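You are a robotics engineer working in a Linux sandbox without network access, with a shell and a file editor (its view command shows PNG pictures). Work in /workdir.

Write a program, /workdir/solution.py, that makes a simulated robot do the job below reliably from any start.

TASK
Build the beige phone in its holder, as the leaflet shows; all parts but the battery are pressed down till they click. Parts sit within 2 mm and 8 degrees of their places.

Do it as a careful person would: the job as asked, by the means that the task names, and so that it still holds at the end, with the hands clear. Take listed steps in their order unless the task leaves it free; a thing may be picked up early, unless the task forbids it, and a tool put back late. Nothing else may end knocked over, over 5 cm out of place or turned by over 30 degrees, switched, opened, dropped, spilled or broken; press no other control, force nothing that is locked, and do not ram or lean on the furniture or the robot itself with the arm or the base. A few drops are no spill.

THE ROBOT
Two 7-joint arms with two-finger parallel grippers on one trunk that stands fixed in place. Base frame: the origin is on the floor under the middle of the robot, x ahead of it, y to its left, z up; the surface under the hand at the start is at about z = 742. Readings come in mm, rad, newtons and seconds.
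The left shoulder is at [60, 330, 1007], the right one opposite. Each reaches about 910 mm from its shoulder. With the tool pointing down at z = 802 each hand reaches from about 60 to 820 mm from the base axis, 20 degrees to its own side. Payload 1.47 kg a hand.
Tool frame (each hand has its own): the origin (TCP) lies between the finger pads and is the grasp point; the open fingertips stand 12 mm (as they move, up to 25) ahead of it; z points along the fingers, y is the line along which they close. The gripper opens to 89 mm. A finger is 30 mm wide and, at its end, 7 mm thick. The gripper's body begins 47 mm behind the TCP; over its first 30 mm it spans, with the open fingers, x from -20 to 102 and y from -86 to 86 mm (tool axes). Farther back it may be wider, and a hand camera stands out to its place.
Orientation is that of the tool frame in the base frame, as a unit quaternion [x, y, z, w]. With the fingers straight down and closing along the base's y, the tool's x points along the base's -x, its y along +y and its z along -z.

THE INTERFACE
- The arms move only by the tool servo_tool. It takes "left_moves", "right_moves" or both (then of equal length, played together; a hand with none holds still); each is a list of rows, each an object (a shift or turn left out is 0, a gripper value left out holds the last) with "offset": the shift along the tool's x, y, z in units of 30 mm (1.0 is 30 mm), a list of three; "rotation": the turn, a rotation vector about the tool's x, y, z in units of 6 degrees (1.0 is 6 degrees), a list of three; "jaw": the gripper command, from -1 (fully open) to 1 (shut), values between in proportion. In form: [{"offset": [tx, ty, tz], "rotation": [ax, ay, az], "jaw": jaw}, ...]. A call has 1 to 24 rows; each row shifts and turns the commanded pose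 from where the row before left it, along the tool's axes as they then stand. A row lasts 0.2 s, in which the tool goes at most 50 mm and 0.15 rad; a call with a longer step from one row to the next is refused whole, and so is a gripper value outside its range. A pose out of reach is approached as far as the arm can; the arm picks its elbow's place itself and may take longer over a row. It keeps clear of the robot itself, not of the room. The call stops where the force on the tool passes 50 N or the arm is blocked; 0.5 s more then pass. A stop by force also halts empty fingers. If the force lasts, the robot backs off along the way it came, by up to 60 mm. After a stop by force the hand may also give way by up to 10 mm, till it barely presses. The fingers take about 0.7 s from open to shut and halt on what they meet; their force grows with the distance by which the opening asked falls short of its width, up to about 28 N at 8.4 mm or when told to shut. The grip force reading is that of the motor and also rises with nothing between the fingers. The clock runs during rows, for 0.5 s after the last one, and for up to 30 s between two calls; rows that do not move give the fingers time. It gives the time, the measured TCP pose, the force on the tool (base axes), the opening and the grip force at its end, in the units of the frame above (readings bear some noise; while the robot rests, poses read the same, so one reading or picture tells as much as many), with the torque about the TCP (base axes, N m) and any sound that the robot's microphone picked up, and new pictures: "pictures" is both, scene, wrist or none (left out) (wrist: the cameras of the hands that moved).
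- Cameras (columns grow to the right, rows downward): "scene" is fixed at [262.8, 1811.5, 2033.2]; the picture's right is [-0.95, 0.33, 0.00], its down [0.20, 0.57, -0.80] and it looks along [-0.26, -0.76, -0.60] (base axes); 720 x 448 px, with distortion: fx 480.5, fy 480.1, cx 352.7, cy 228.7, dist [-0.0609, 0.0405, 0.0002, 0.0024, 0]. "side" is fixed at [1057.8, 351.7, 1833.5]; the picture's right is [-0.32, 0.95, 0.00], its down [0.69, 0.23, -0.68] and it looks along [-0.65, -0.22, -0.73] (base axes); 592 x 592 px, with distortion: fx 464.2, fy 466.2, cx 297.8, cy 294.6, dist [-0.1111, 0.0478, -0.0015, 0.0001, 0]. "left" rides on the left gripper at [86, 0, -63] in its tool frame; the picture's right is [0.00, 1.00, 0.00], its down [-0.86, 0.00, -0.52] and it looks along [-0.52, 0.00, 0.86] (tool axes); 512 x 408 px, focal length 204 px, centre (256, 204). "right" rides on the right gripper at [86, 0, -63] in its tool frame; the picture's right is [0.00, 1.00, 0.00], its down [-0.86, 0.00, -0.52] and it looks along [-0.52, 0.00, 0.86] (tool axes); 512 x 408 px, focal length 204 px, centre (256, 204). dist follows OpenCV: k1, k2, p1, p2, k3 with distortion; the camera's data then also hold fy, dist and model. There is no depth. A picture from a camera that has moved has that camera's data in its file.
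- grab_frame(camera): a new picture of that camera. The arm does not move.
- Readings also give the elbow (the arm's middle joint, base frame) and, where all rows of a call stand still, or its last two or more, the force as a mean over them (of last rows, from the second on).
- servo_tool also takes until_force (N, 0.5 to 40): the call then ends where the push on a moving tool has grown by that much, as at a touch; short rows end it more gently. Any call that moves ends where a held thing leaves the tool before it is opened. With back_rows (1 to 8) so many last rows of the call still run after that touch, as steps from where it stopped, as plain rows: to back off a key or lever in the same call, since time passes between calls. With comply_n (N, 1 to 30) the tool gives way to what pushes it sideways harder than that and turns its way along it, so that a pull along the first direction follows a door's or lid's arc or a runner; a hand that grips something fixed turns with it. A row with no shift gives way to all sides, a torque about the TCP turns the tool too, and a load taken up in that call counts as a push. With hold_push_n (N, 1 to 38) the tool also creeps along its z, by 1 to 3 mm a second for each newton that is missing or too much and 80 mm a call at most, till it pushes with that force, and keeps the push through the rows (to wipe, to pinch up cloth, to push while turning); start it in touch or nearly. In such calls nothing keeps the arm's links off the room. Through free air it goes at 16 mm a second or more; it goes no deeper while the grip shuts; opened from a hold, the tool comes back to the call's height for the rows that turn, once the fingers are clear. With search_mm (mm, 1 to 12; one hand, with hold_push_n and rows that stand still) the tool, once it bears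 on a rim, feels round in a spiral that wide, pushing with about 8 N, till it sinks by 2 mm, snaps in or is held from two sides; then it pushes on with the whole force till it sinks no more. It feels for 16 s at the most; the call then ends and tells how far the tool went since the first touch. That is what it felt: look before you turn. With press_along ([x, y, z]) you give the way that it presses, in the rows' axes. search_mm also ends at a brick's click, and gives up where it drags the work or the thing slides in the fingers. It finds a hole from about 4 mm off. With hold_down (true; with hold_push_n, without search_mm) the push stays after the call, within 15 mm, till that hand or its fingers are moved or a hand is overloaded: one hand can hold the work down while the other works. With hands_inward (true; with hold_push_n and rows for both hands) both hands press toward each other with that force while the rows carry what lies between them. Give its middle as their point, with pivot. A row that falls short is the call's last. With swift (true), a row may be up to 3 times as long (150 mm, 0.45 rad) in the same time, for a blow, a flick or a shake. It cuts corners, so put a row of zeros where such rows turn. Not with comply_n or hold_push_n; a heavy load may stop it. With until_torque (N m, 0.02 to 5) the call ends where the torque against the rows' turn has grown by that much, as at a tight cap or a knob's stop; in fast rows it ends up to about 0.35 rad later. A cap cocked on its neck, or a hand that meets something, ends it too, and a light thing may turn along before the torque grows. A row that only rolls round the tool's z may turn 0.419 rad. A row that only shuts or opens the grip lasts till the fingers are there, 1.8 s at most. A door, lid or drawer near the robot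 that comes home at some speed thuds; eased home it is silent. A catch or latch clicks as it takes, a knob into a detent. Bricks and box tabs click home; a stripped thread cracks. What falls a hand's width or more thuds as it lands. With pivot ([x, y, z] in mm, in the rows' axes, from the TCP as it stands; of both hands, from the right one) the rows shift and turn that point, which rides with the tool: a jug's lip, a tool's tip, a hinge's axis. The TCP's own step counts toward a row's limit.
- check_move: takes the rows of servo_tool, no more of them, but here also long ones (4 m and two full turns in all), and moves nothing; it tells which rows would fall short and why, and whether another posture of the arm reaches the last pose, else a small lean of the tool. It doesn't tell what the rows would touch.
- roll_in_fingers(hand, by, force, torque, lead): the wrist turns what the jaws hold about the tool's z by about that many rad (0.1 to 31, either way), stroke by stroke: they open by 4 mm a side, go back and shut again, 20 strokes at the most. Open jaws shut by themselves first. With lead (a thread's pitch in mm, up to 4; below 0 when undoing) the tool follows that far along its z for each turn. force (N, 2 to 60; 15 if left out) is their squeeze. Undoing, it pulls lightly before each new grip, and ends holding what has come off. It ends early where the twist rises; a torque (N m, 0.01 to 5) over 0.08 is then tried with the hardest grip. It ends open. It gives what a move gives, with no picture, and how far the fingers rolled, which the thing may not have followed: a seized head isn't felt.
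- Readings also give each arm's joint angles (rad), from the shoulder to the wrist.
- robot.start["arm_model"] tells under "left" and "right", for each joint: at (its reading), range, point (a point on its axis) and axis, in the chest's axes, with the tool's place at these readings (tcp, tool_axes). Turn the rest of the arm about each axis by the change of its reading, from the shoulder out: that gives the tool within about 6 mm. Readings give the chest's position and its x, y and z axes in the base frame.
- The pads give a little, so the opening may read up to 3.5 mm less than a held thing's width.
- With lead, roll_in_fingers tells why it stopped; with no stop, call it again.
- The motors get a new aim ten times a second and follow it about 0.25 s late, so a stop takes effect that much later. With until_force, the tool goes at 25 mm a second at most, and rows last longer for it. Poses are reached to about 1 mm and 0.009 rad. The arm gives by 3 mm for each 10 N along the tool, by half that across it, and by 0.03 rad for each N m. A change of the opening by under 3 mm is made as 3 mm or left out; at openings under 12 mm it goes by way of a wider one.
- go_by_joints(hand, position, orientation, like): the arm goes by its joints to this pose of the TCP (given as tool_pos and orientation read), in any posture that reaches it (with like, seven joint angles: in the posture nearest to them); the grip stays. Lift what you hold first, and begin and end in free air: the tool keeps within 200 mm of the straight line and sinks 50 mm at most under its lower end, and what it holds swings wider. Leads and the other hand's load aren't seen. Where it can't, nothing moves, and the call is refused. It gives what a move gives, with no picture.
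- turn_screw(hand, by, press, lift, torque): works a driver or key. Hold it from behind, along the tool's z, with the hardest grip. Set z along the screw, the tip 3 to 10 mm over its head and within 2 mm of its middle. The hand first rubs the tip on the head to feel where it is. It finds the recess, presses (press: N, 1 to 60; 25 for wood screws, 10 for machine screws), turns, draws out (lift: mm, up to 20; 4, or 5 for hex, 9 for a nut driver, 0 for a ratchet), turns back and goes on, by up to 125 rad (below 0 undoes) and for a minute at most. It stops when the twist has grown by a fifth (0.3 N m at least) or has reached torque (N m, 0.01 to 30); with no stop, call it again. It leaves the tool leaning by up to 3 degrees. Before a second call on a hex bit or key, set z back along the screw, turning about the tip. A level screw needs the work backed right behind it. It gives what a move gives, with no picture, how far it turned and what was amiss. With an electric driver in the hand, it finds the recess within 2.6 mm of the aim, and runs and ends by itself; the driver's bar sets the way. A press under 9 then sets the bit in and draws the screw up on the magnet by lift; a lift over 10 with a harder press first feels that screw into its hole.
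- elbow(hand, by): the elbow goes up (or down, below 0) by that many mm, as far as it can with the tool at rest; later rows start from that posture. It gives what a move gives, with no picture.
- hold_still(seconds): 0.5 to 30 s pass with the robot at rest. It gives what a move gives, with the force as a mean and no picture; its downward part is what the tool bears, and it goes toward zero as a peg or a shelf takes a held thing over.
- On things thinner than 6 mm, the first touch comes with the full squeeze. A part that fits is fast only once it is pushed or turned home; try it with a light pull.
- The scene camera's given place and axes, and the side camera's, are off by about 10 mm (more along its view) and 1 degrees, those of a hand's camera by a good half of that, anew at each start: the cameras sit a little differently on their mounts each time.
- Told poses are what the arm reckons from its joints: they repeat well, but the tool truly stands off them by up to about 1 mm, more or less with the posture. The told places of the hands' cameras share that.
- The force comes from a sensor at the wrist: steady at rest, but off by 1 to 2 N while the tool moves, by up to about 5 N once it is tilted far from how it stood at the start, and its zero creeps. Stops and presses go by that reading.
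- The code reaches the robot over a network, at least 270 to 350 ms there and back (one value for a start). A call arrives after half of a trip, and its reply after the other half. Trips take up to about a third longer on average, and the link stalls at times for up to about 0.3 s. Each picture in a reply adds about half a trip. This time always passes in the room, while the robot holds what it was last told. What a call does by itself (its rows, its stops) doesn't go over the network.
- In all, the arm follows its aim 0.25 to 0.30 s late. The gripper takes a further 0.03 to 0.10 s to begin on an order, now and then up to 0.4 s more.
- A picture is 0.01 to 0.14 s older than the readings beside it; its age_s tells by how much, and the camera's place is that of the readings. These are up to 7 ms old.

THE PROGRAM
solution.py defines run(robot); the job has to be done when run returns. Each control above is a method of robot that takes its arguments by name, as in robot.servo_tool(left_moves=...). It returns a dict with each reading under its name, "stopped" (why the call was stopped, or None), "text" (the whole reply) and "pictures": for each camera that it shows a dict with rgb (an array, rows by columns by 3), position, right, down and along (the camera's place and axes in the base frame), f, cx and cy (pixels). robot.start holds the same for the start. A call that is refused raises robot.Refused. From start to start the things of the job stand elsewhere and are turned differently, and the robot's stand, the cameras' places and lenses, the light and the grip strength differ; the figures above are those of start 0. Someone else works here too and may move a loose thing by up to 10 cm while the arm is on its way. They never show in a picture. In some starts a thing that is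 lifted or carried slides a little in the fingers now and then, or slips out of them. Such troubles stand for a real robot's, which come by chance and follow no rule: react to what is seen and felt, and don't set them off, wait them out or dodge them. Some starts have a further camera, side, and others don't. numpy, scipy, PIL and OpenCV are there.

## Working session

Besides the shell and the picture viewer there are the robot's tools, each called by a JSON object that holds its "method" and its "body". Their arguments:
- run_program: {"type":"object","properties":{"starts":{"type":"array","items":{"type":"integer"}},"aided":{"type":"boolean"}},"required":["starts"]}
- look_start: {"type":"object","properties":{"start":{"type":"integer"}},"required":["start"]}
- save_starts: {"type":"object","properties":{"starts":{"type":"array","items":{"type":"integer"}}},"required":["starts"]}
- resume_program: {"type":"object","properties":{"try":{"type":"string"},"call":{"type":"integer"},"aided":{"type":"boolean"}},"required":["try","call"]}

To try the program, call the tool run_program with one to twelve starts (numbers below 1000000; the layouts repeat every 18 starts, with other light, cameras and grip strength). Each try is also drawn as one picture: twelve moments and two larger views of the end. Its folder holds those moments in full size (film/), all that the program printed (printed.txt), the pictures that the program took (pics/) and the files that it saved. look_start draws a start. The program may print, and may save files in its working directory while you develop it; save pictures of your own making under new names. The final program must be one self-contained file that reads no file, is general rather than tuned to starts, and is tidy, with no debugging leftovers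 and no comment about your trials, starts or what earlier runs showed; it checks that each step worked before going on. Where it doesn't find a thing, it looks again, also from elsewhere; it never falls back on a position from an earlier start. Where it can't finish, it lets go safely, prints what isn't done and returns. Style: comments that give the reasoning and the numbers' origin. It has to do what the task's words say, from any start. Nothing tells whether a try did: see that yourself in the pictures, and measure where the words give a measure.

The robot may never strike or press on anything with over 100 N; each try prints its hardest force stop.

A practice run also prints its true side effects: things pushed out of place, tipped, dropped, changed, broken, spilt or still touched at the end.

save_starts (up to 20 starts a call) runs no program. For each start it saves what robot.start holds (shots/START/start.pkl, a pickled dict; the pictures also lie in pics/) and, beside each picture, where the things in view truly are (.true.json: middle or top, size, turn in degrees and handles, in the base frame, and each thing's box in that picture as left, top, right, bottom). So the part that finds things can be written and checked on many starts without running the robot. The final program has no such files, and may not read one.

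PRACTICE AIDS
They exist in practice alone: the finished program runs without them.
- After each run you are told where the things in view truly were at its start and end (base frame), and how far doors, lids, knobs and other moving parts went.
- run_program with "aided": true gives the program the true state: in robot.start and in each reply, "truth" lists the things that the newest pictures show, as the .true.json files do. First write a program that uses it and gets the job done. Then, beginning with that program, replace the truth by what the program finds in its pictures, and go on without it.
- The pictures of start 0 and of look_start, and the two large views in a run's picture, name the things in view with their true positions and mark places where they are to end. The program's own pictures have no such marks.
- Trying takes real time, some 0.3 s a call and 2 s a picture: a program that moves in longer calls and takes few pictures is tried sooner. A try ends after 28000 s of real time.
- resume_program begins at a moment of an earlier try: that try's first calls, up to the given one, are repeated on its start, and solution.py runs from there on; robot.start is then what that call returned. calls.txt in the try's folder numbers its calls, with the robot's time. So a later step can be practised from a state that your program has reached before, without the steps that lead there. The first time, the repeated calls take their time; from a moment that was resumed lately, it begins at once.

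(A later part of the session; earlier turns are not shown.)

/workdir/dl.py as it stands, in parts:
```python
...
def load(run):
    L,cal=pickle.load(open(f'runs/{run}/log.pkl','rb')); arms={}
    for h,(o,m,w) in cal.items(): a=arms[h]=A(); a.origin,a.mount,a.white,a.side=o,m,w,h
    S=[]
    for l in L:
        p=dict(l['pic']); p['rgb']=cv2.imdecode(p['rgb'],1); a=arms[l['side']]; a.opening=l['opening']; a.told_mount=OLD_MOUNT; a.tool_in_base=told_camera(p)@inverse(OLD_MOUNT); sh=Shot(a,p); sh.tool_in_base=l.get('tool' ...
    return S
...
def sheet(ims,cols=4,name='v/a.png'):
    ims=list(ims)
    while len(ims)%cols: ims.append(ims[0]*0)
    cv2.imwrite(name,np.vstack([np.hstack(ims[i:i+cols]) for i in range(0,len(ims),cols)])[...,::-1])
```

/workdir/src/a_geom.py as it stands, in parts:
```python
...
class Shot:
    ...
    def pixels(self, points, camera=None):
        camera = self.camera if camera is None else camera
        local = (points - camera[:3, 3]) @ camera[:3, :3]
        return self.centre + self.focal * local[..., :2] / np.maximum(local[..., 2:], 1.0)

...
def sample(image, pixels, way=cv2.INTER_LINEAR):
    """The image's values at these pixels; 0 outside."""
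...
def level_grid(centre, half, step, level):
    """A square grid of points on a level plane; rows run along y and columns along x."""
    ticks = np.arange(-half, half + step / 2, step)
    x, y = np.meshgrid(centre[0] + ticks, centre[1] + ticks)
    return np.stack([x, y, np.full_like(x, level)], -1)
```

View /workdir/v/a.png

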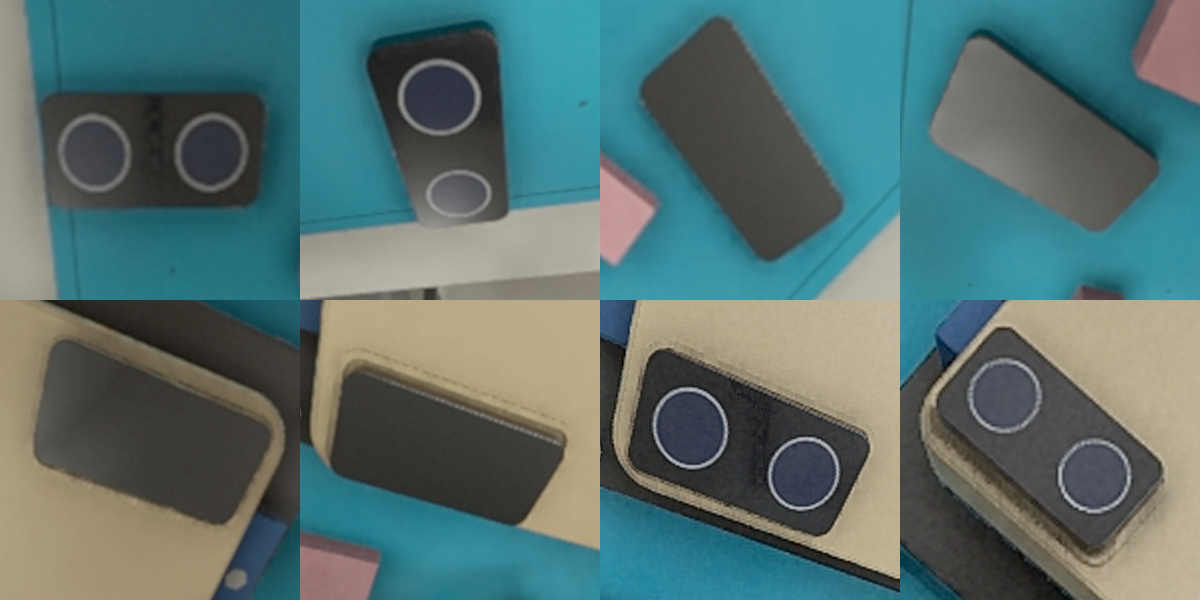

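```bash
cd /workdir; export OMP_NUM_THREADS=1 OPENBLAS_NUM_THREADS=1
for d in runs/01[89]_* runs/02* runs/030*; do n=$(grep -c "slipped out" $d/out.txt 2>/dev/null); [ "${n:-0}" != 0 ] && echo "$d $(grep 'slipped out' $d/out.txt | sed 's/.*TROUBLE the//; s/slipped.*//' | uniq -c | tr -s ' \n' ' ')"; done
python3 - <<'E'
from dl import *
import json
print([t for t in json.load(open('shots/0/pics/000_left.true.json')) if 'flex' in t['name'] or 'window' in t['name']] if isinstance(json.load(open('shots/0/pics/000_left.true.json')),list) else list(json.load(open('shots/0/pics/000_left.true.json')).items())[:3])
ims=[]
for run,yaw in (('030_start112',46),('030_start119',-136),('030_start117',45),('030_start121',-136)):
    S=[s for s in load(run) if s.tag=='flex cable'][-2:]
    sh=S[0]
    g=level_grid((3.6,-11),60,0.125,29)[::-1,360:600]
    ims.append(np.clip(sample(sh.rgb,sh.pixels(g),cv2.INTER_CUBIC)*1.2,0,255).astype(np.uint8))
sheet(ims,4)
E
```

```text
runs/018_start5  1 front camera 
runs/018_start6  1 earpiece 
runs/021_start1  1 upper cover 
runs/022_start27  1 back shell 
runs/024_start43  1 main board 1 lower cover 1 camera window 
runs/024_start56  1 lower cover 
runs/027_start114  1 main board 1 camera window 
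runs/030_start122  6 camera window 1 Stopped because the camera window 
[('time_s', 0.0), ('things', [{'name': 'new battery', 'centre': [667.0, -7.0, 752.0], 'size': [58.0, 76.0, 6.0], 'yaw': -135.0, 'tilt': 0, 'foot_top_z': [749.0, 755.0], 'box': [121, 233, 167, 266]}, {'name': 'new main board', 'centre': [420.0, -141.0, 744.0], 'size': [44.0, 31.0, 4.0], 'yaw': -147.0, 'tilt': 0, 'foot_top_z': [742.0, 746.0], 'box': [0, 104, 29, 141]}, {'name': 'port board', 'centre': [379.0, -113.0, 744.0], 'size': [24.0, 18.0, 4.0], 'yaw': -146.0, 'tilt': 0, 'foot_top_z': [742.0, 746.0], 'box': [0, 77, 22, 102]}, {'name': 'earpiece', 'centre': [425.0, 46.0, 745.0], 'size': [16.0, 8.0, 5.0], 'yaw': -134.0, 'tilt': 0, 'foot_top_z': [742.0, 747.0], 'box': [130, 121, 144, 133]}, {'name': 'front camera', 'centre': [428.0, 4.0, 745.0], 'size': [8.0, 8.0, 6.0], 'yaw': 138.0, 'tilt': 0, 'foot_top_z': [742.0, 747.0], 'box': [104, 125, 113, 133]}, {'name': 'main camera', 'centre': [497.0, -86.0, 746.0], 'size': [14.0, 14.0, 7.0], 'yaw': 157.0, 'tilt': 0, 'foot_top_z': [742.0, 749.0], 'box': [62, 167, 75, 178]}, {'name': 'wide camera', 'centre': [374.0, 46.0, 745.0], 'size': [11.0, 11.0, 6.0], 'yaw': 168.0, 'tilt': 0, 'foot_top_z': [742.0, 748.0], 'box': [119, 81, 131, 92]}, {'name': 'headphone socket', 'centre': [357.0, -11.0, 752.0], 'size': [7.0, 14.0, 5.0], 'yaw': -135.0, 'tilt': 0, 'foot_top_z': [749.0, 754.0], 'box': [67, 64, 79, 78]}, {'name': 'speaker box', 'centre': [390.0, 128.0, 745.0], 'size': [14.0, 17.0, 5.0], 'yaw': -124.0, 'tilt': 0, 'foot_top_z': [742.0, 747.0], 'box': [182, 92, 197, 110]}, {'name': 'flex cable', 'centre': [530.0, 88.0, 745.0], 'size': [14.0, 101.0, 6.0], 'yaw': -138.0, 'tilt': 0, 'foot_top_z': [742.0, 748.0], 'box': [158, 170, 201, 210]}, {'name': 'upper cover',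 'centre': [545.0, 276.0, 745.0], 'size': [48.0, 45.0, 6.0], 'yaw': -28.0, 'tilt': 3, 'foot_top_z': [740.0, 749.0], 'box': [270, 182, 306, 215]}, {'name': 'lower cover', 'centre': [298.0, -83.0, 747.0], 'size': [52.0, 24.0, 6.0], 'yaw': -74.0, 'tilt': 6, 'foot_top_z': [741.0, 752.0], 'box': [0, 0, 13, 20]}, {'name': 'back shell', 'centre': [674.0, 104.0, 751.0], 'size': [72.0, 156.0, 19.0], 'yaw': 45.0, 'tilt': 0, 'foot_top_z': [742.0, 761.0], 'box': [168, 222, 236, 279]}, {'name': 'camera window', 'centre': [432.0, 107.0, 749.0], 'size': [19.0, 38.0, 3.0], 'yaw': -135.0, 'tilt': 43, 'foot_top_z': [742.0, 757.0], 'box': [169, 119, 189, 146]}, {'name': 'charger board', 'centre': [689.0, 315.0, 757.0], 'size': [56.0, 30.0, 16.0], 'yaw': -135.0, 'tilt': 0, 'foot_top_z': [749.0, 765.0], 'box': [286, 249, 313, 272]}, {'name': 'contact frame', 'centre': [753.0, 251.0, 748.0], 'size': [69.0, 47.0, 12.0], 'yaw': -135.0, 'tilt': 0, 'foot_top_z': [742.0, 754.0], 'box': [251, 265, 286, 291]}])]
```

View /workdir/v/a.png

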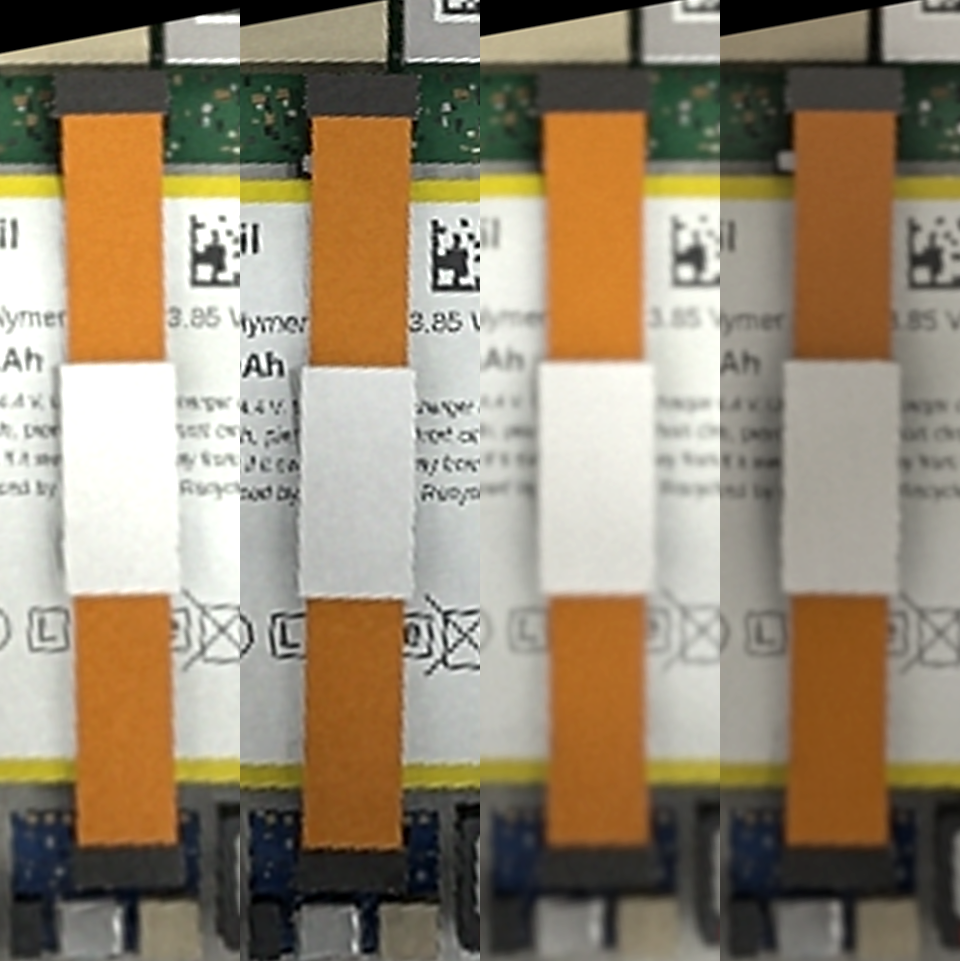

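```bash
cd /workdir; wc -l src/*; cat src/h_job.py
```

```text
   176 src/a_geom.py
   186 src/b_arm.py
   207 src/d_models.py
   178 src/e_vision.py
   104 src/e_zparts.py
   215 src/f_search.py
   128 src/f_zframe.py
   368 src/g_plan.py
   513 src/h_job.py
  2075 total
# ---------------------------------------------------------------------------------------------
# The job
# ---------------------------------------------------------------------------------------------
# Twist of the hand, camera ahead of and beside the phone's middle, and lean: the turns show where the camera sits.
CALIBRATION_VIEWS = [(-120, 45, 40, 0), (-50, 10, -30, 25), (0, 45, 50, 0), (0, 45, -50, 0), (60, 10, 30, 25),
                     (120, 45, -40, 0)]
# Seen from 130 mm, a pixel spans 0.6 mm; at these steps the views overlap by about half.
SURVEY_ROWS, SURVEY_COLUMNS = (-140, -55, 30, 115, 170), (-210, -70, 70, 200)
SURVEY_TRUST = 0.7      # what fits best on the whole bench needs less proof
MOST_STEPS, MOST_MISSES = 20, 8  # for one part; the worst lie takes six steps if all goes well
MOST_PRESS = 33.0       # N; push fits take up to 30, and the robot stops itself at 50
SIDE_STIFFNESS = 2.7    # N for each mm that the arm gives way across the tool


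class Job:
    def __init__(self, robot):
        self.robot = robot
        self.arms = [Arm(robot, side) for side in ('left', 'right')]
        self.parts = leaflet()
        self.unparked, self.busy = set(self.arms), None  # only one arm works at a time
        self.favourite = self.arms[0]  # an arm's errors cancel if it looks, takes and places all by itself
        self.clicks_due = 0  # the clicks of the parts that are fitted
        self.rooms = {}

    # ----- the bench as it is known

    def things(self, *left_out):
        return [(part.prisms, part.pose) for part in self.parts if part.pose is not None and part not in left_out]

    def loose_parts(self):
        return [part for part in self.parts if not part.fitted]

    def room(self, *left_out, leaflet=MAT_BOUNDS[3]):
        """The room among the things; unless told otherwise, the leaflet is taken to stand right behind the mat."""
        things = self.things(*left_out)
        key = (leaflet, *(place.tobytes() for _, place in things))
        if key not in self.rooms:
            self.rooms = {**dict(list(self.rooms.items())[-2:]), key: Room(things, leaflet)}
        return self.rooms[key]

    def extra_clicks(self):
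        """Above 0 once the part in work has clicked in, and below 0 if a fitted one has popped out."""
        return sum(arm.clicks for arm in self.arms) - self.clicks_due

    def switching(self, arm):
        return 0.0 if arm is self.favourite else 1.0

    # ----- moving

    def park(self, arm):
        side = np.sign(arm.shoulder_in_base[1])
        goal = inverse(arm.origin) @ pose(tool_turn(10 * side), arm.shoulder_in_base + (290, 90 * side, 0))
        arm.follow(self.room().way(arm, goal, FULL_OPENING), FAST, FULL_OPENING)
        self.unparked.discard(arm)
        log('park', arm.side, distance(arm.tool, goal), arm.joints.round())  #D

    def get_ready(self, arm):
        """Brings the arm into its best posture, high over the near side of the bench."""
        heading, span = bearing(-arm.shoulder), np.linalg.norm(arm.shoulder[:2])
        if arm.tool[2, 3] < 120:  # going by the joints, the hand may sink by 50 mm
            arm.follow([shifted(arm.tool, (120 - arm.tool[2, 3]) * UP)], STEADY)
        arm.unwind(pose(tool_turn(heading), 140 * UP - max(span - 470, 0) * towards(heading)))
        self.check_load(arm)

    def travel(self, arm, goal, opening=None):
        """Takes the hand over the things on the bench to a pose in free air."""
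        for other in self.unparked - {arm}:
            self.park(other)
        if arm is not self.busy:
            self.unparked.add(arm)
            self.busy = arm
            self.get_ready(arm)
        room = self.room(*(arm.load or ())[:1])
        for _ in range(3):
            arm.raise_elbow()
            way = room.way(arm, goal, arm.opening if opening is None else opening)
            arm.follow(way, STEADY if arm.load else FAST, opening)
            self.check_load(arm)
            if not arm.is_at(way[-1], 3):  # a joint is at its end; with the elbow back up it may not be
                log('SHORT', arm.side, arm.tool[:3, 3] - way[-1][:3, 3], angle_between(arm.tool, goal), arm.joints)  #D
                arm.raise_elbow()
            if arm.is_at(way[-1], 10):
                if not arm.is_at(goal, 1.5):
                    arm.follow([way[-1], goal], STEADY)
                self.check_load(arm)
                if arm.is_at(goal, 3):
                    return
            log('MISS', arm.side, arm.tool[:3, 3] - goal[:3, 3], angle_between(arm.tool, goal), arm.joints, arm.twist(goal), arm.spare_reach(goal), tool_angles(goal))  #D
            self.get_ready(arm)
        raise Trouble(f'the {arm.side} arm does not reach its goal')

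    def check_load(self, arm):
        if arm.load and arm.opening < arm.load[2] - 3:
            part, held, _ = arm.load
            part.pose, part.trust, arm.load = arm.tool @ held, 0.0, None
            part.pose[2, 3] = BARE_BENCH.at(part.pose[:3, 3])
            raise Trouble(f'the {part.name} slipped out of the fingers')

    # ----- finding the phone

    def find_phone(self):
        """Sets the arms' origins roughly, from the first pictures or else from further ones."""
        shots = [Shot(arm, self.robot.start['pictures'][arm.side]) for arm in self.arms]
        for x in (420, 560, 300, None):
            mat = find_mat(shots)
            if mat is not None:
                score, frame, _ = max((match_frame(shot, mat, 130, range(-180, 180, 4), [1.0]) for shot in shots[-2:]),
                                      key=lambda match: match[0])
                log('phone', score, frame[:3, 3], bearing(frame[:3, 0]))  #D
                if score > 0.4:
                    for arm in self.arms:
                        arm.origin = arm.origin @ frame
                    return
            for arm in self.arms if x else ():
                goal = pose(tool_turn(0, 20), (x, 170 * np.sign(arm.shoulder[1]), 260))
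                arm.follow(arm.sweep_to(goal), FAST)
                shots.append(arm.look())
        raise Trouble('the phone is not in sight')

    def calibrate(self, arm):
        """The camera's told place is several mm off. Views of the frame from all round, and a touch, correct that."""
        for _ in range(3):
            shots = []
            for twist, ahead, aside, lean in CALIBRATION_VIEWS:
                heading = bearing(-arm.shoulder) + twist * np.sign(arm.shoulder_in_base[1])
                camera = ahead * towards(heading) + aside * towards(heading + 90) + 135 * UP
                tool, cost = self.room().view_like(arm, camera, heading, lean)
                if np.isfinite(cost):
                    self.travel(arm, tool, FULL_OPENING)
                shots.append(arm.look())
            before = arm.origin, arm.mount
            # A camera that is 15 mm off along its view shows the frame up to 12 % larger or smaller.
            matches = [match_frame(shot, (0, 0), 30, np.arange(-6, 7, 1.5), np.arange(0.88, 1.13, 0.04))
                       for shot in shots]
            share = fit_frame(arm, shots, matches)
            log('share', share, [round(float(m[0]), 2) for m in matches])  #D
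            if share > 0.5:
                self.feel_height(arm)
                fit_frame(arm, shots)
                arm.white = white_balance(shots)
                return
            arm.origin, arm.mount = before
        raise Trouble(f'the {arm.side} camera does not make out the frame')

    def feel_height(self, arm):
        """Touches the floor of the battery's pocket."""
        tool, cost = self.room().press_pose(arm, np.array([0, -11, RIM + 0.5]), 20)
        if np.isfinite(cost):
            floor = shifted(tool, (POCKET_FLOOR - RIM - 0.5) * UP)
            self.travel(arm, shifted(floor, 14 * UP), 0)
            arm.lower(shifted(floor, -10 * UP))
            arm.feel()
            tips = carry_all(np.array([arm.tool, floor]), finger_points(0, 0))[..., 2].min(1)
            arm.rise(15)
            log('touch', arm.side, tips[0] - tips[1], tool_angles(tool))  #D
            arm.origin = shifted(arm.origin, (tips[0] - tips[1]) * UP)

    # ----- finding parts

    def look_from(self, cameras):
        """Views from as near as the arms come to these places, each given with the hand's heading and lean."""
        stops = {arm: [] for arm in self.arms}
        for camera, heading, lean in cameras:
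            camera, options = np.array(camera, float), []
            for arm in self.arms:
                tool, cost = self.room().view_like(arm, camera, heading, lean)
                options.append((cost + np.linalg.norm(camera - arm.shoulder) / 300, tool, arm))
            cost, tool, arm = min(options, key=lambda option: option[0])
            if np.isfinite(cost):
                stops[arm].append(tool)
        views = []
        for arm in sorted(self.arms, key=lambda each: each is not self.busy):
            for tool in stops[arm]:
                self.travel(arm, tool, FULL_OPENING)
                log_tag('survey')  #D
                views.append(View(arm.look()))
        return views

    def survey(self):
        """Looks over the whole mat and finds the loose parts, the plainest first. Returns the views."""
        views = self.look_from(((x, y, 130), 90, 10)
                               for i, x in enumerate(SURVEY_COLUMNS) for y in SURVEY_ROWS[::(-1) ** i])
        # Until a part is looked for, it is taken to score more than any does.
        waiting = {part: Find(None, 14.0) for part in self.loose_parts()}
        for part in waiting:
            part.pose, part.trust = None, SURVEY_TRUST
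        while waiting:
            part = max(waiting, key=lambda each: waiting[each].score * each.area)
            find = waiting.pop(part)
            if find.pose is None:
                find = Search(part, views, self.things()).anywhere()
                if find.score > SURE_SCORE / 2:
                    waiting[part] = find
                else: log_found('missed', part, *find, self.arms[0])  #D
                continue
            part.pose = find.pose
            log_found('survey', part, *find, self.arms[0])  #D
            for other, rival in waiting.items():  # what was found at the same spot has to be looked for again
                overlap = (part.size.max() + other.size.max()) / 2 + 5
                if rival.pose is not None and distance(find.pose, rival.pose) < overlap:
                    waiting[other] = rival._replace(pose=None)
        return views

    def look_closely(self, part):
        """Looks at where the part should be, from two sides. Returns whether it is there, and corrects its pose."""
        for _ in range(2):
            shots, room = [], self.room()
            for _ in range(2):
                tool, cost, arm = min(((*room.close_view(arm, part, shots), arm) for arm in self.arms),
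                                      key=lambda option: option[1] + 4 * self.switching(option[2]))
                if not np.isfinite(cost):
                    return False
                self.travel(arm, tool, FULL_OPENING)
                log_tag(part.name)  #D
                shots.append(arm.look())
            search = Search(part, [View(shot) for shot in shots], self.things(part))
            middle = carry(part.pose, part.middle)[:2]
            expected = search.near(part.pose)
            other = search.within(np.maximum(middle - 25, SEARCH_LOW), np.minimum(middle + 25, SEARCH_HIGH))
            # The battery's label is as grey as the frame, so on it any score above 0 means that it is there.
            trust = SURE_SCORE if part.press is None and distance(part.pose, part.seat) < 25 else part.trust
            find = search.right_way_round(other if other.score > expected.score + trust / 2 else expected)
            log_found('close', part, *find, arm, f'exp {expected.score:.1f} other {other.score:.1f} mark {getattr(search, "debug", "")}')  #D
            if max(other.score, expected.score + trust) < SURE_SCORE:
                return False
            moved, part.pose = distance(find.pose, part.pose), find.pose
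            if moved < 12:
                break
        return True

    def wider_looks(self, part):
        """Sets of views in which to seek a lost part, the cheapest first, each with the trust in a find."""
        if part.pose is not None:
            x, y = np.clip(part.pose[:2, 3], (-160, -100), (160, 80))
            yield self.look_from(((x + aside, y + ahead, 140), 90, 10)
                                 for aside in (-60, 60) for ahead in np.sign(aside) * np.array([-50, 30, 100])), 0.0
        yield self.survey(), SURVEY_TRUST
        if part.small:  # dark parts on the holder's plate show only aslant
            yield self.look_from(((x, y, 85), 90 * np.sign(y), -15)
                                 for x in (-60, 60) for y in (-130, -30, 30, 130)), SURVEY_TRUST

    def locate(self, part):
        if part.pose is not None and self.look_closely(part):
            return
        for views, trust in self.wider_looks(part):
            tried = []
            for find in Search(part, views, self.things(part)).candidates():
                if len(tried) < 5 and all(distance(find.pose, other) > 20 for other in tried):
                    log_found('sought', part, *find, self.arms[0])  #D
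                    tried.append(find.pose)
                    part.pose, part.trust = find.pose, trust
                    if self.look_closely(part):
                        return
            part.pose = None
        raise Trouble(f'the {part.name} is not to be found')

    # ----- handling parts

    def plan(self, part, clear_of=None):
        """The best move of the part: to its place, or else to where it can be gripped anew, or is clear of another."""
        room = self.room(part)
        # The leaflet cannot stand where the part lies.
        near = self.room(part, leaflet=max(MAT_BOUNDS[3], carry(part.pose, part.rough.hull)[:, 1].max() + 12))
        upper, patience = part.upper_side(part.pose), 3 * part.detours  # so that it does not go round in circles

        def options(*askews):
            ways = [Grips(part, faces, near, askew) for faces in part.grips for askew in askews]
            return [(grips, arm) for grips in ways for arm in self.arms]

        def best(moves, extra=0.0):
            """After misses chance has a say, so that it does not try the same again and again."""
            move = min(moves, key=lambda one: one.cost + 0.6 * self.switching(one.arm) + part.misses * RANDOM.random())
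            return move._replace(cost=move.cost + extra)

        square, move = options(0), NO_MOVE
        if tilt_of(part.pose) < 18 + patience and not clear_of:
            move = best((move_to_place(*option, room) for option in square), part.misses)
        if move.cost > 4 + patience:
            spots = Spots(part, self.arms, room, self.things(part), clear_of)
            better = [UP] if upper[2] >= 0 else np.rint(towards(np.arange(0, 360, 90)))  # a quarter turn at a time
            detour = best((move_to_mat(*option, spots, side) for option in square for side in better),
                          part.misses + (3 + patience if upper[2] > 0 else 0))
            log('direct', move.cost, 'detour', detour.cost)  #D
            move = best([move, detour])
            if move.cost > 10 + patience:
                spots.away_from = clear_of or part
                others = [shove(part, arm, spots, near) for arm in self.arms]
                awkward = options(-25, 25) + (square if upper[2] < 1 else [])
                others += [move_to_mat(*option, spots, upper) for option in awkward]
                log('others', [round(float(each.cost), 1) for each in others])  #D
                move = best([move, best(others, 9 + patience)])
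        return move

    def carry_out(self, part, move):
        self.favourite = move.arm
        log_move(part, move)  #D
        if move.width:
            self.pick_up(part, move)
            self.put_down(move)
        else:
            self.push(part, move)
        part.detours, part.presses = part.detours + (not move.to_place), 0

    def make_room(self, part):
        """Moves away a loose part that crowds this one. Returns whether it did."""
        gaps = {other: part.gap_to(other) for other in self.loose_parts()
                if other is not part and other.pose is not None}
        for other in sorted(gaps, key=gaps.get):
            if gaps[other] < 18 and self.look_closely(other):
                move = self.plan(other, clear_of=part)
                if move.arm:
                    self.carry_out(other, move)
                    other.detours = 0
                    return True
        return False

    def reach_down(self, part, move):
        """Brings the fingers down beside the part. Returns by how much they miss their aim, in the tool's axes."""
        arm, tool = move.arm, move.start @ move.grip
        above = shifted(tool, (part.size.min() + 8) * UP)
        self.travel(arm, above, move.opening)
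        arm.settle(above)
        if arm.lower(tool) > 2 + part.misses / 2:  # if it keeps touching that low, it is the mat that it touches
            arm.rise(15)
            raise Trouble(f'the fingers met something over the {part.name}')
        arm.settle(tool)
        return (inverse(tool) @ arm.tool)[:3, 3]

    def push(self, part, move):
        arm = move.arm
        self.reach_down(part, move)
        start = arm.tool
        arm.follow([move.goal @ move.grip], SLOW, until_force=2 * TOUCH)
        way = (arm.tool - start)[:3, 3] * (1, 1, 0)
        part.pose, part.trust = shifted(part.pose, way * max(1 - 4 / (np.linalg.norm(way) + 0.1), 0)), 0.0
        arm.follow([shifted(start, 0.9 * way), shifted(start, 0.9 * way + 20 * UP)], SLOW)

    def pick_up(self, part, move):
        arm = move.arm
        miss = self.reach_down(part, move)
        arm.open_to(move.width - SQUEEZE)
        log('  grip', part.name, 'miss', miss, 'width', arm.opening, '/', move.width)  #D
        if not move.width - 2.5 < arm.opening < move.width + 2.5 + angle_between(part.pose, move.start) / 6:
            part.failed_grips.append(move.grip)
            arm.open_to(move.opening)
            arm.rise(15)
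            raise Trouble(f'the fingers did not close on the {part.name} as they should')
        arm.load = (part, shifted(inverse(move.grip), -miss * (1, 0, 1)), arm.opening)
        # A part that lies partly under the frame, or under another part, is drawn out before it is lifted.
        points = carry(part.pose, part.fine.points)
        covered = points[self.room(part).tight.at(points) > points[:, 2].max() + 1]
        if len(covered) and points[:, 2].min() < RIM - 5:
            out = towards(bearing(points.mean(0) - covered.mean(0)))
            log('  draw out', out, np.ptp(covered @ out))  #D
            arm.follow([shifted(arm.tool, out * (np.ptp(covered @ out) + 3) + UP)], SLOW, until_force=2 * TOUCH)
        arm.rise(12)
        self.check_load(arm)

    def put_down(self, move):
        arm = move.arm
        part, held, width = arm.load
        aim, depth = move.goal @ inverse(held), 4.0
        if move.to_place:
            # Fingers that bear on a fitted part may prise it out of its clips. They stop 1.3 mm above it,
            # which is more than heights err, and the part drops the rest of the way.
            fingers = carry(aim, finger_points(width, width + RELEASE_ROOM))
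            under = self.room(part).easy.at(fingers)
            depth = np.min((fingers[:, 2] - under - 1.3)[under > RIM + 0.5], initial=depth)
            depth = max(depth, (move.goal - part.rest)[2, 3] - MOST_DROP - 1.3)
        self.travel(arm, shifted(aim, 10 * UP))
        arm.settle(shifted(aim, 10 * UP))
        arm.lower(shifted(aim, -depth * UP))
        for _ in range(2 * move.to_place):  # near the end of its reach the arm strays on the way down
            stray = (arm.tool @ held - move.goal)[:3, 3] * (1, 1, 0)
            if np.linalg.norm(stray) > 1.2:
                log('  stray', stray)  #D
                arm.rise(5)
                aim = shifted(aim, -0.7 * stray)
                arm.settle(shifted(aim, (arm.tool - aim)[2, 3] * UP))
                arm.lower(shifted(aim, -depth * UP))
        self.check_load(arm)
        log('  touch', 'off', (arm.tool @ held)[:3, 3] - part.rest[:3, 3], 'spare', arm.tool[2, 3] - aim[2, 3] + depth, 'depth', depth)  #D
        log_hand(self, 'down', arm, part, arm.tool @ held)  #D
        self.let_go(arm, RELEASE_ROOM if move.to_place else GRIP_ROOM)
        part.trust = SURE_SCORE * move.to_place

    def let_go(self, arm, room):
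        part, held, width = arm.load
        part.pose, part.trust, arm.load = part.laid_flat(arm.tool @ held), 0.0, None
        arm.open_to(width + room)
        arm.rise(15)

    def empty_hands(self):
        """Sets down, where it is, whatever a hand still holds."""
        for arm in self.arms:
            if arm.load:
                arm.lower(shifted(arm.tool, -arm.tool[2, 3] * UP))
                self.let_go(arm, RELEASE_ROOM)

    def press_home(self, part):
        """Presses with the shut fingertips, harder step by step, till it clicks or any push fit would have."""
        room, spot, radius = self.room(part), carry(part.seat, part.press), part.size[:2].min() / 2
        tool, cost, arm = min(((*room.press_pose(arm, spot, radius, 3 * part.presses), arm) for arm in self.arms),
                              key=lambda option: option[1] + 1.5 * self.switching(option[2]))
        part.presses += 1
        if not np.isfinite(cost):
            return
        # One that is seen further off than the pictures err lies on its pocket's rim; a light touch slides it in.
        offset = (part.pose - part.seat)[:3, 3] * (1, 1, 0)
        offset *= np.linalg.norm(offset) > 1.4
        log('  press', part.name, arm.side, 'cost', cost, tool_angles(tool), carry(inverse(tool), spot), f'NUDGE {-offset}' if offset.any() else '')  #D
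        self.travel(arm, shifted(tool, offset + 10 * UP), 0)
        arm.settle(shifted(tool, offset + 10 * UP))
        idle, clicks = arm.feel(), arm.clicks
        arm.lower(shifted(tool, offset - 3 * UP))
        force, pushed = arm.feel() - idle, np.zeros(3)
        log('     ', arm.tool[:3, 3] - tool[:3, 3], force)  #D
        # The arm is a spring of about 1.2 N/mm. A tool that sinks 4 mm past the seat has missed the part.
        while arm.clicks == clicks and force[2] < MOST_PRESS and arm.tool[2, 3] > tool[2, 3] - 4 and pushed[2] > -45:
            if offset.any() and force[2] > 1.5:
                force, offset = arm.feel(-1.2 * offset) - idle, 0 * offset  # a fifth more, as the arm gives
                log('      slid', arm.tool[:3, 3] - tool[:3, 3], force)  #D
            # It gives way aslant under the push, and the side force that comes of that would jam the part.
            shift = force * (1, 1, 0) / SIDE_STIFFNESS - 2.2 * UP
            force, pushed = arm.feel(shift) - idle, pushed + shift
            log('     ', arm.tool[:3, 3] - tool[:3, 3], force)  #D
        arm.feel(-pushed)
        arm.rise(12)

    def mend(self, part):
        """Finds the fitted part that has popped out: those next to the part in work are pressed till one clicks."""
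        suspects = [other for other in self.parts if other.fitted and other.press]
        for other in sorted(suspects, key=lambda each: part.gap_to(each, (part.seat, each.seat)))[:6]:
            spot = carry(other.seat, other.press)
            if self.extra_clicks() >= 0 or self.room(other, part).tight.at(spot) > spot[2]:
                continue
            log('MEND', other.name)  #D
            if self.room(other).easy.at(spot) > spot[2] and self.look_closely(part):
                move = self.plan(part, clear_of=other)
                if move.arm:
                    self.carry_out(part, move)
            other.trust, other.presses = SURE_SCORE, 0
            if not (self.look_closely(other) and other.lies_in_place()):
                other.fitted = False
                break
            self.press_home(other)
            other.pose = other.seat
        self.clicks_due += min(self.extra_clicks(), 0)

    def work_on(self, part):
        """Takes a fresh look at the part, and then the one step that brings it nearer to being fitted."""
        if part.pose is not None and not part.steps:
            self.favourite = self.plan(part).arm or self.favourite
        part.steps += 1
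        log_state(self, part)  #D
        self.locate(part)
        if part.lies_in_place() and part.presses < 2:  # after two presses in vain it is put in anew
            if part.press:
                self.press_home(part)
            if self.extra_clicks() >= bool(part.press):
                part.pose, part.fitted = part.seat, True
                self.clicks_due += self.extra_clicks()
                log_hand(self, 'FITTED', self.busy, part, part.pose)  #D
            return
        move = self.plan(part)
        if move.cost > 12 + 3 * part.detours and self.make_room(part):
            return
        if move.arm is None:
            raise Trouble(f'there is no way to grip the {part.name}')
        self.carry_out(part, move)

    def build(self):
        """Fits the parts in the leaflet's order; none is put in before all earlier ones are."""
        while self.loose_parts():
            part = self.loose_parts()[0]
            if part.steps >= MOST_STEPS:
                raise Trouble(f'the {part.name} does not go in')
            try:
                if self.extra_clicks() < 0:
                    self.mend(part)
                else:
                    self.work_on(part)
            except Trouble:
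                log('TROUBLE', sys.exc_info()[1])  #D
                self.empty_hands()
                part.trust = 0.0
                part.misses += 1 if part.pose is not None else 3
                if part.misses > MOST_MISSES:
                    raise

    def do(self):
        self.find_phone()
        for arm in self.arms:
            self.calibrate(arm)
        self.survey()
        self.build()

    def stand_back(self):
        self.empty_hands()
        for arm in list(self.unparked):
            self.park(arm)


def run(robot):
    job = Job(robot)
    log_job(job)  #D
    try:
        job.do()
    except (Trouble, robot.Refused) as trouble:
        print(f'Stopped because {trouble}. Not fitted:', ', '.join(part.name for part in job.loose_parts()))
    job.stand_back()
```

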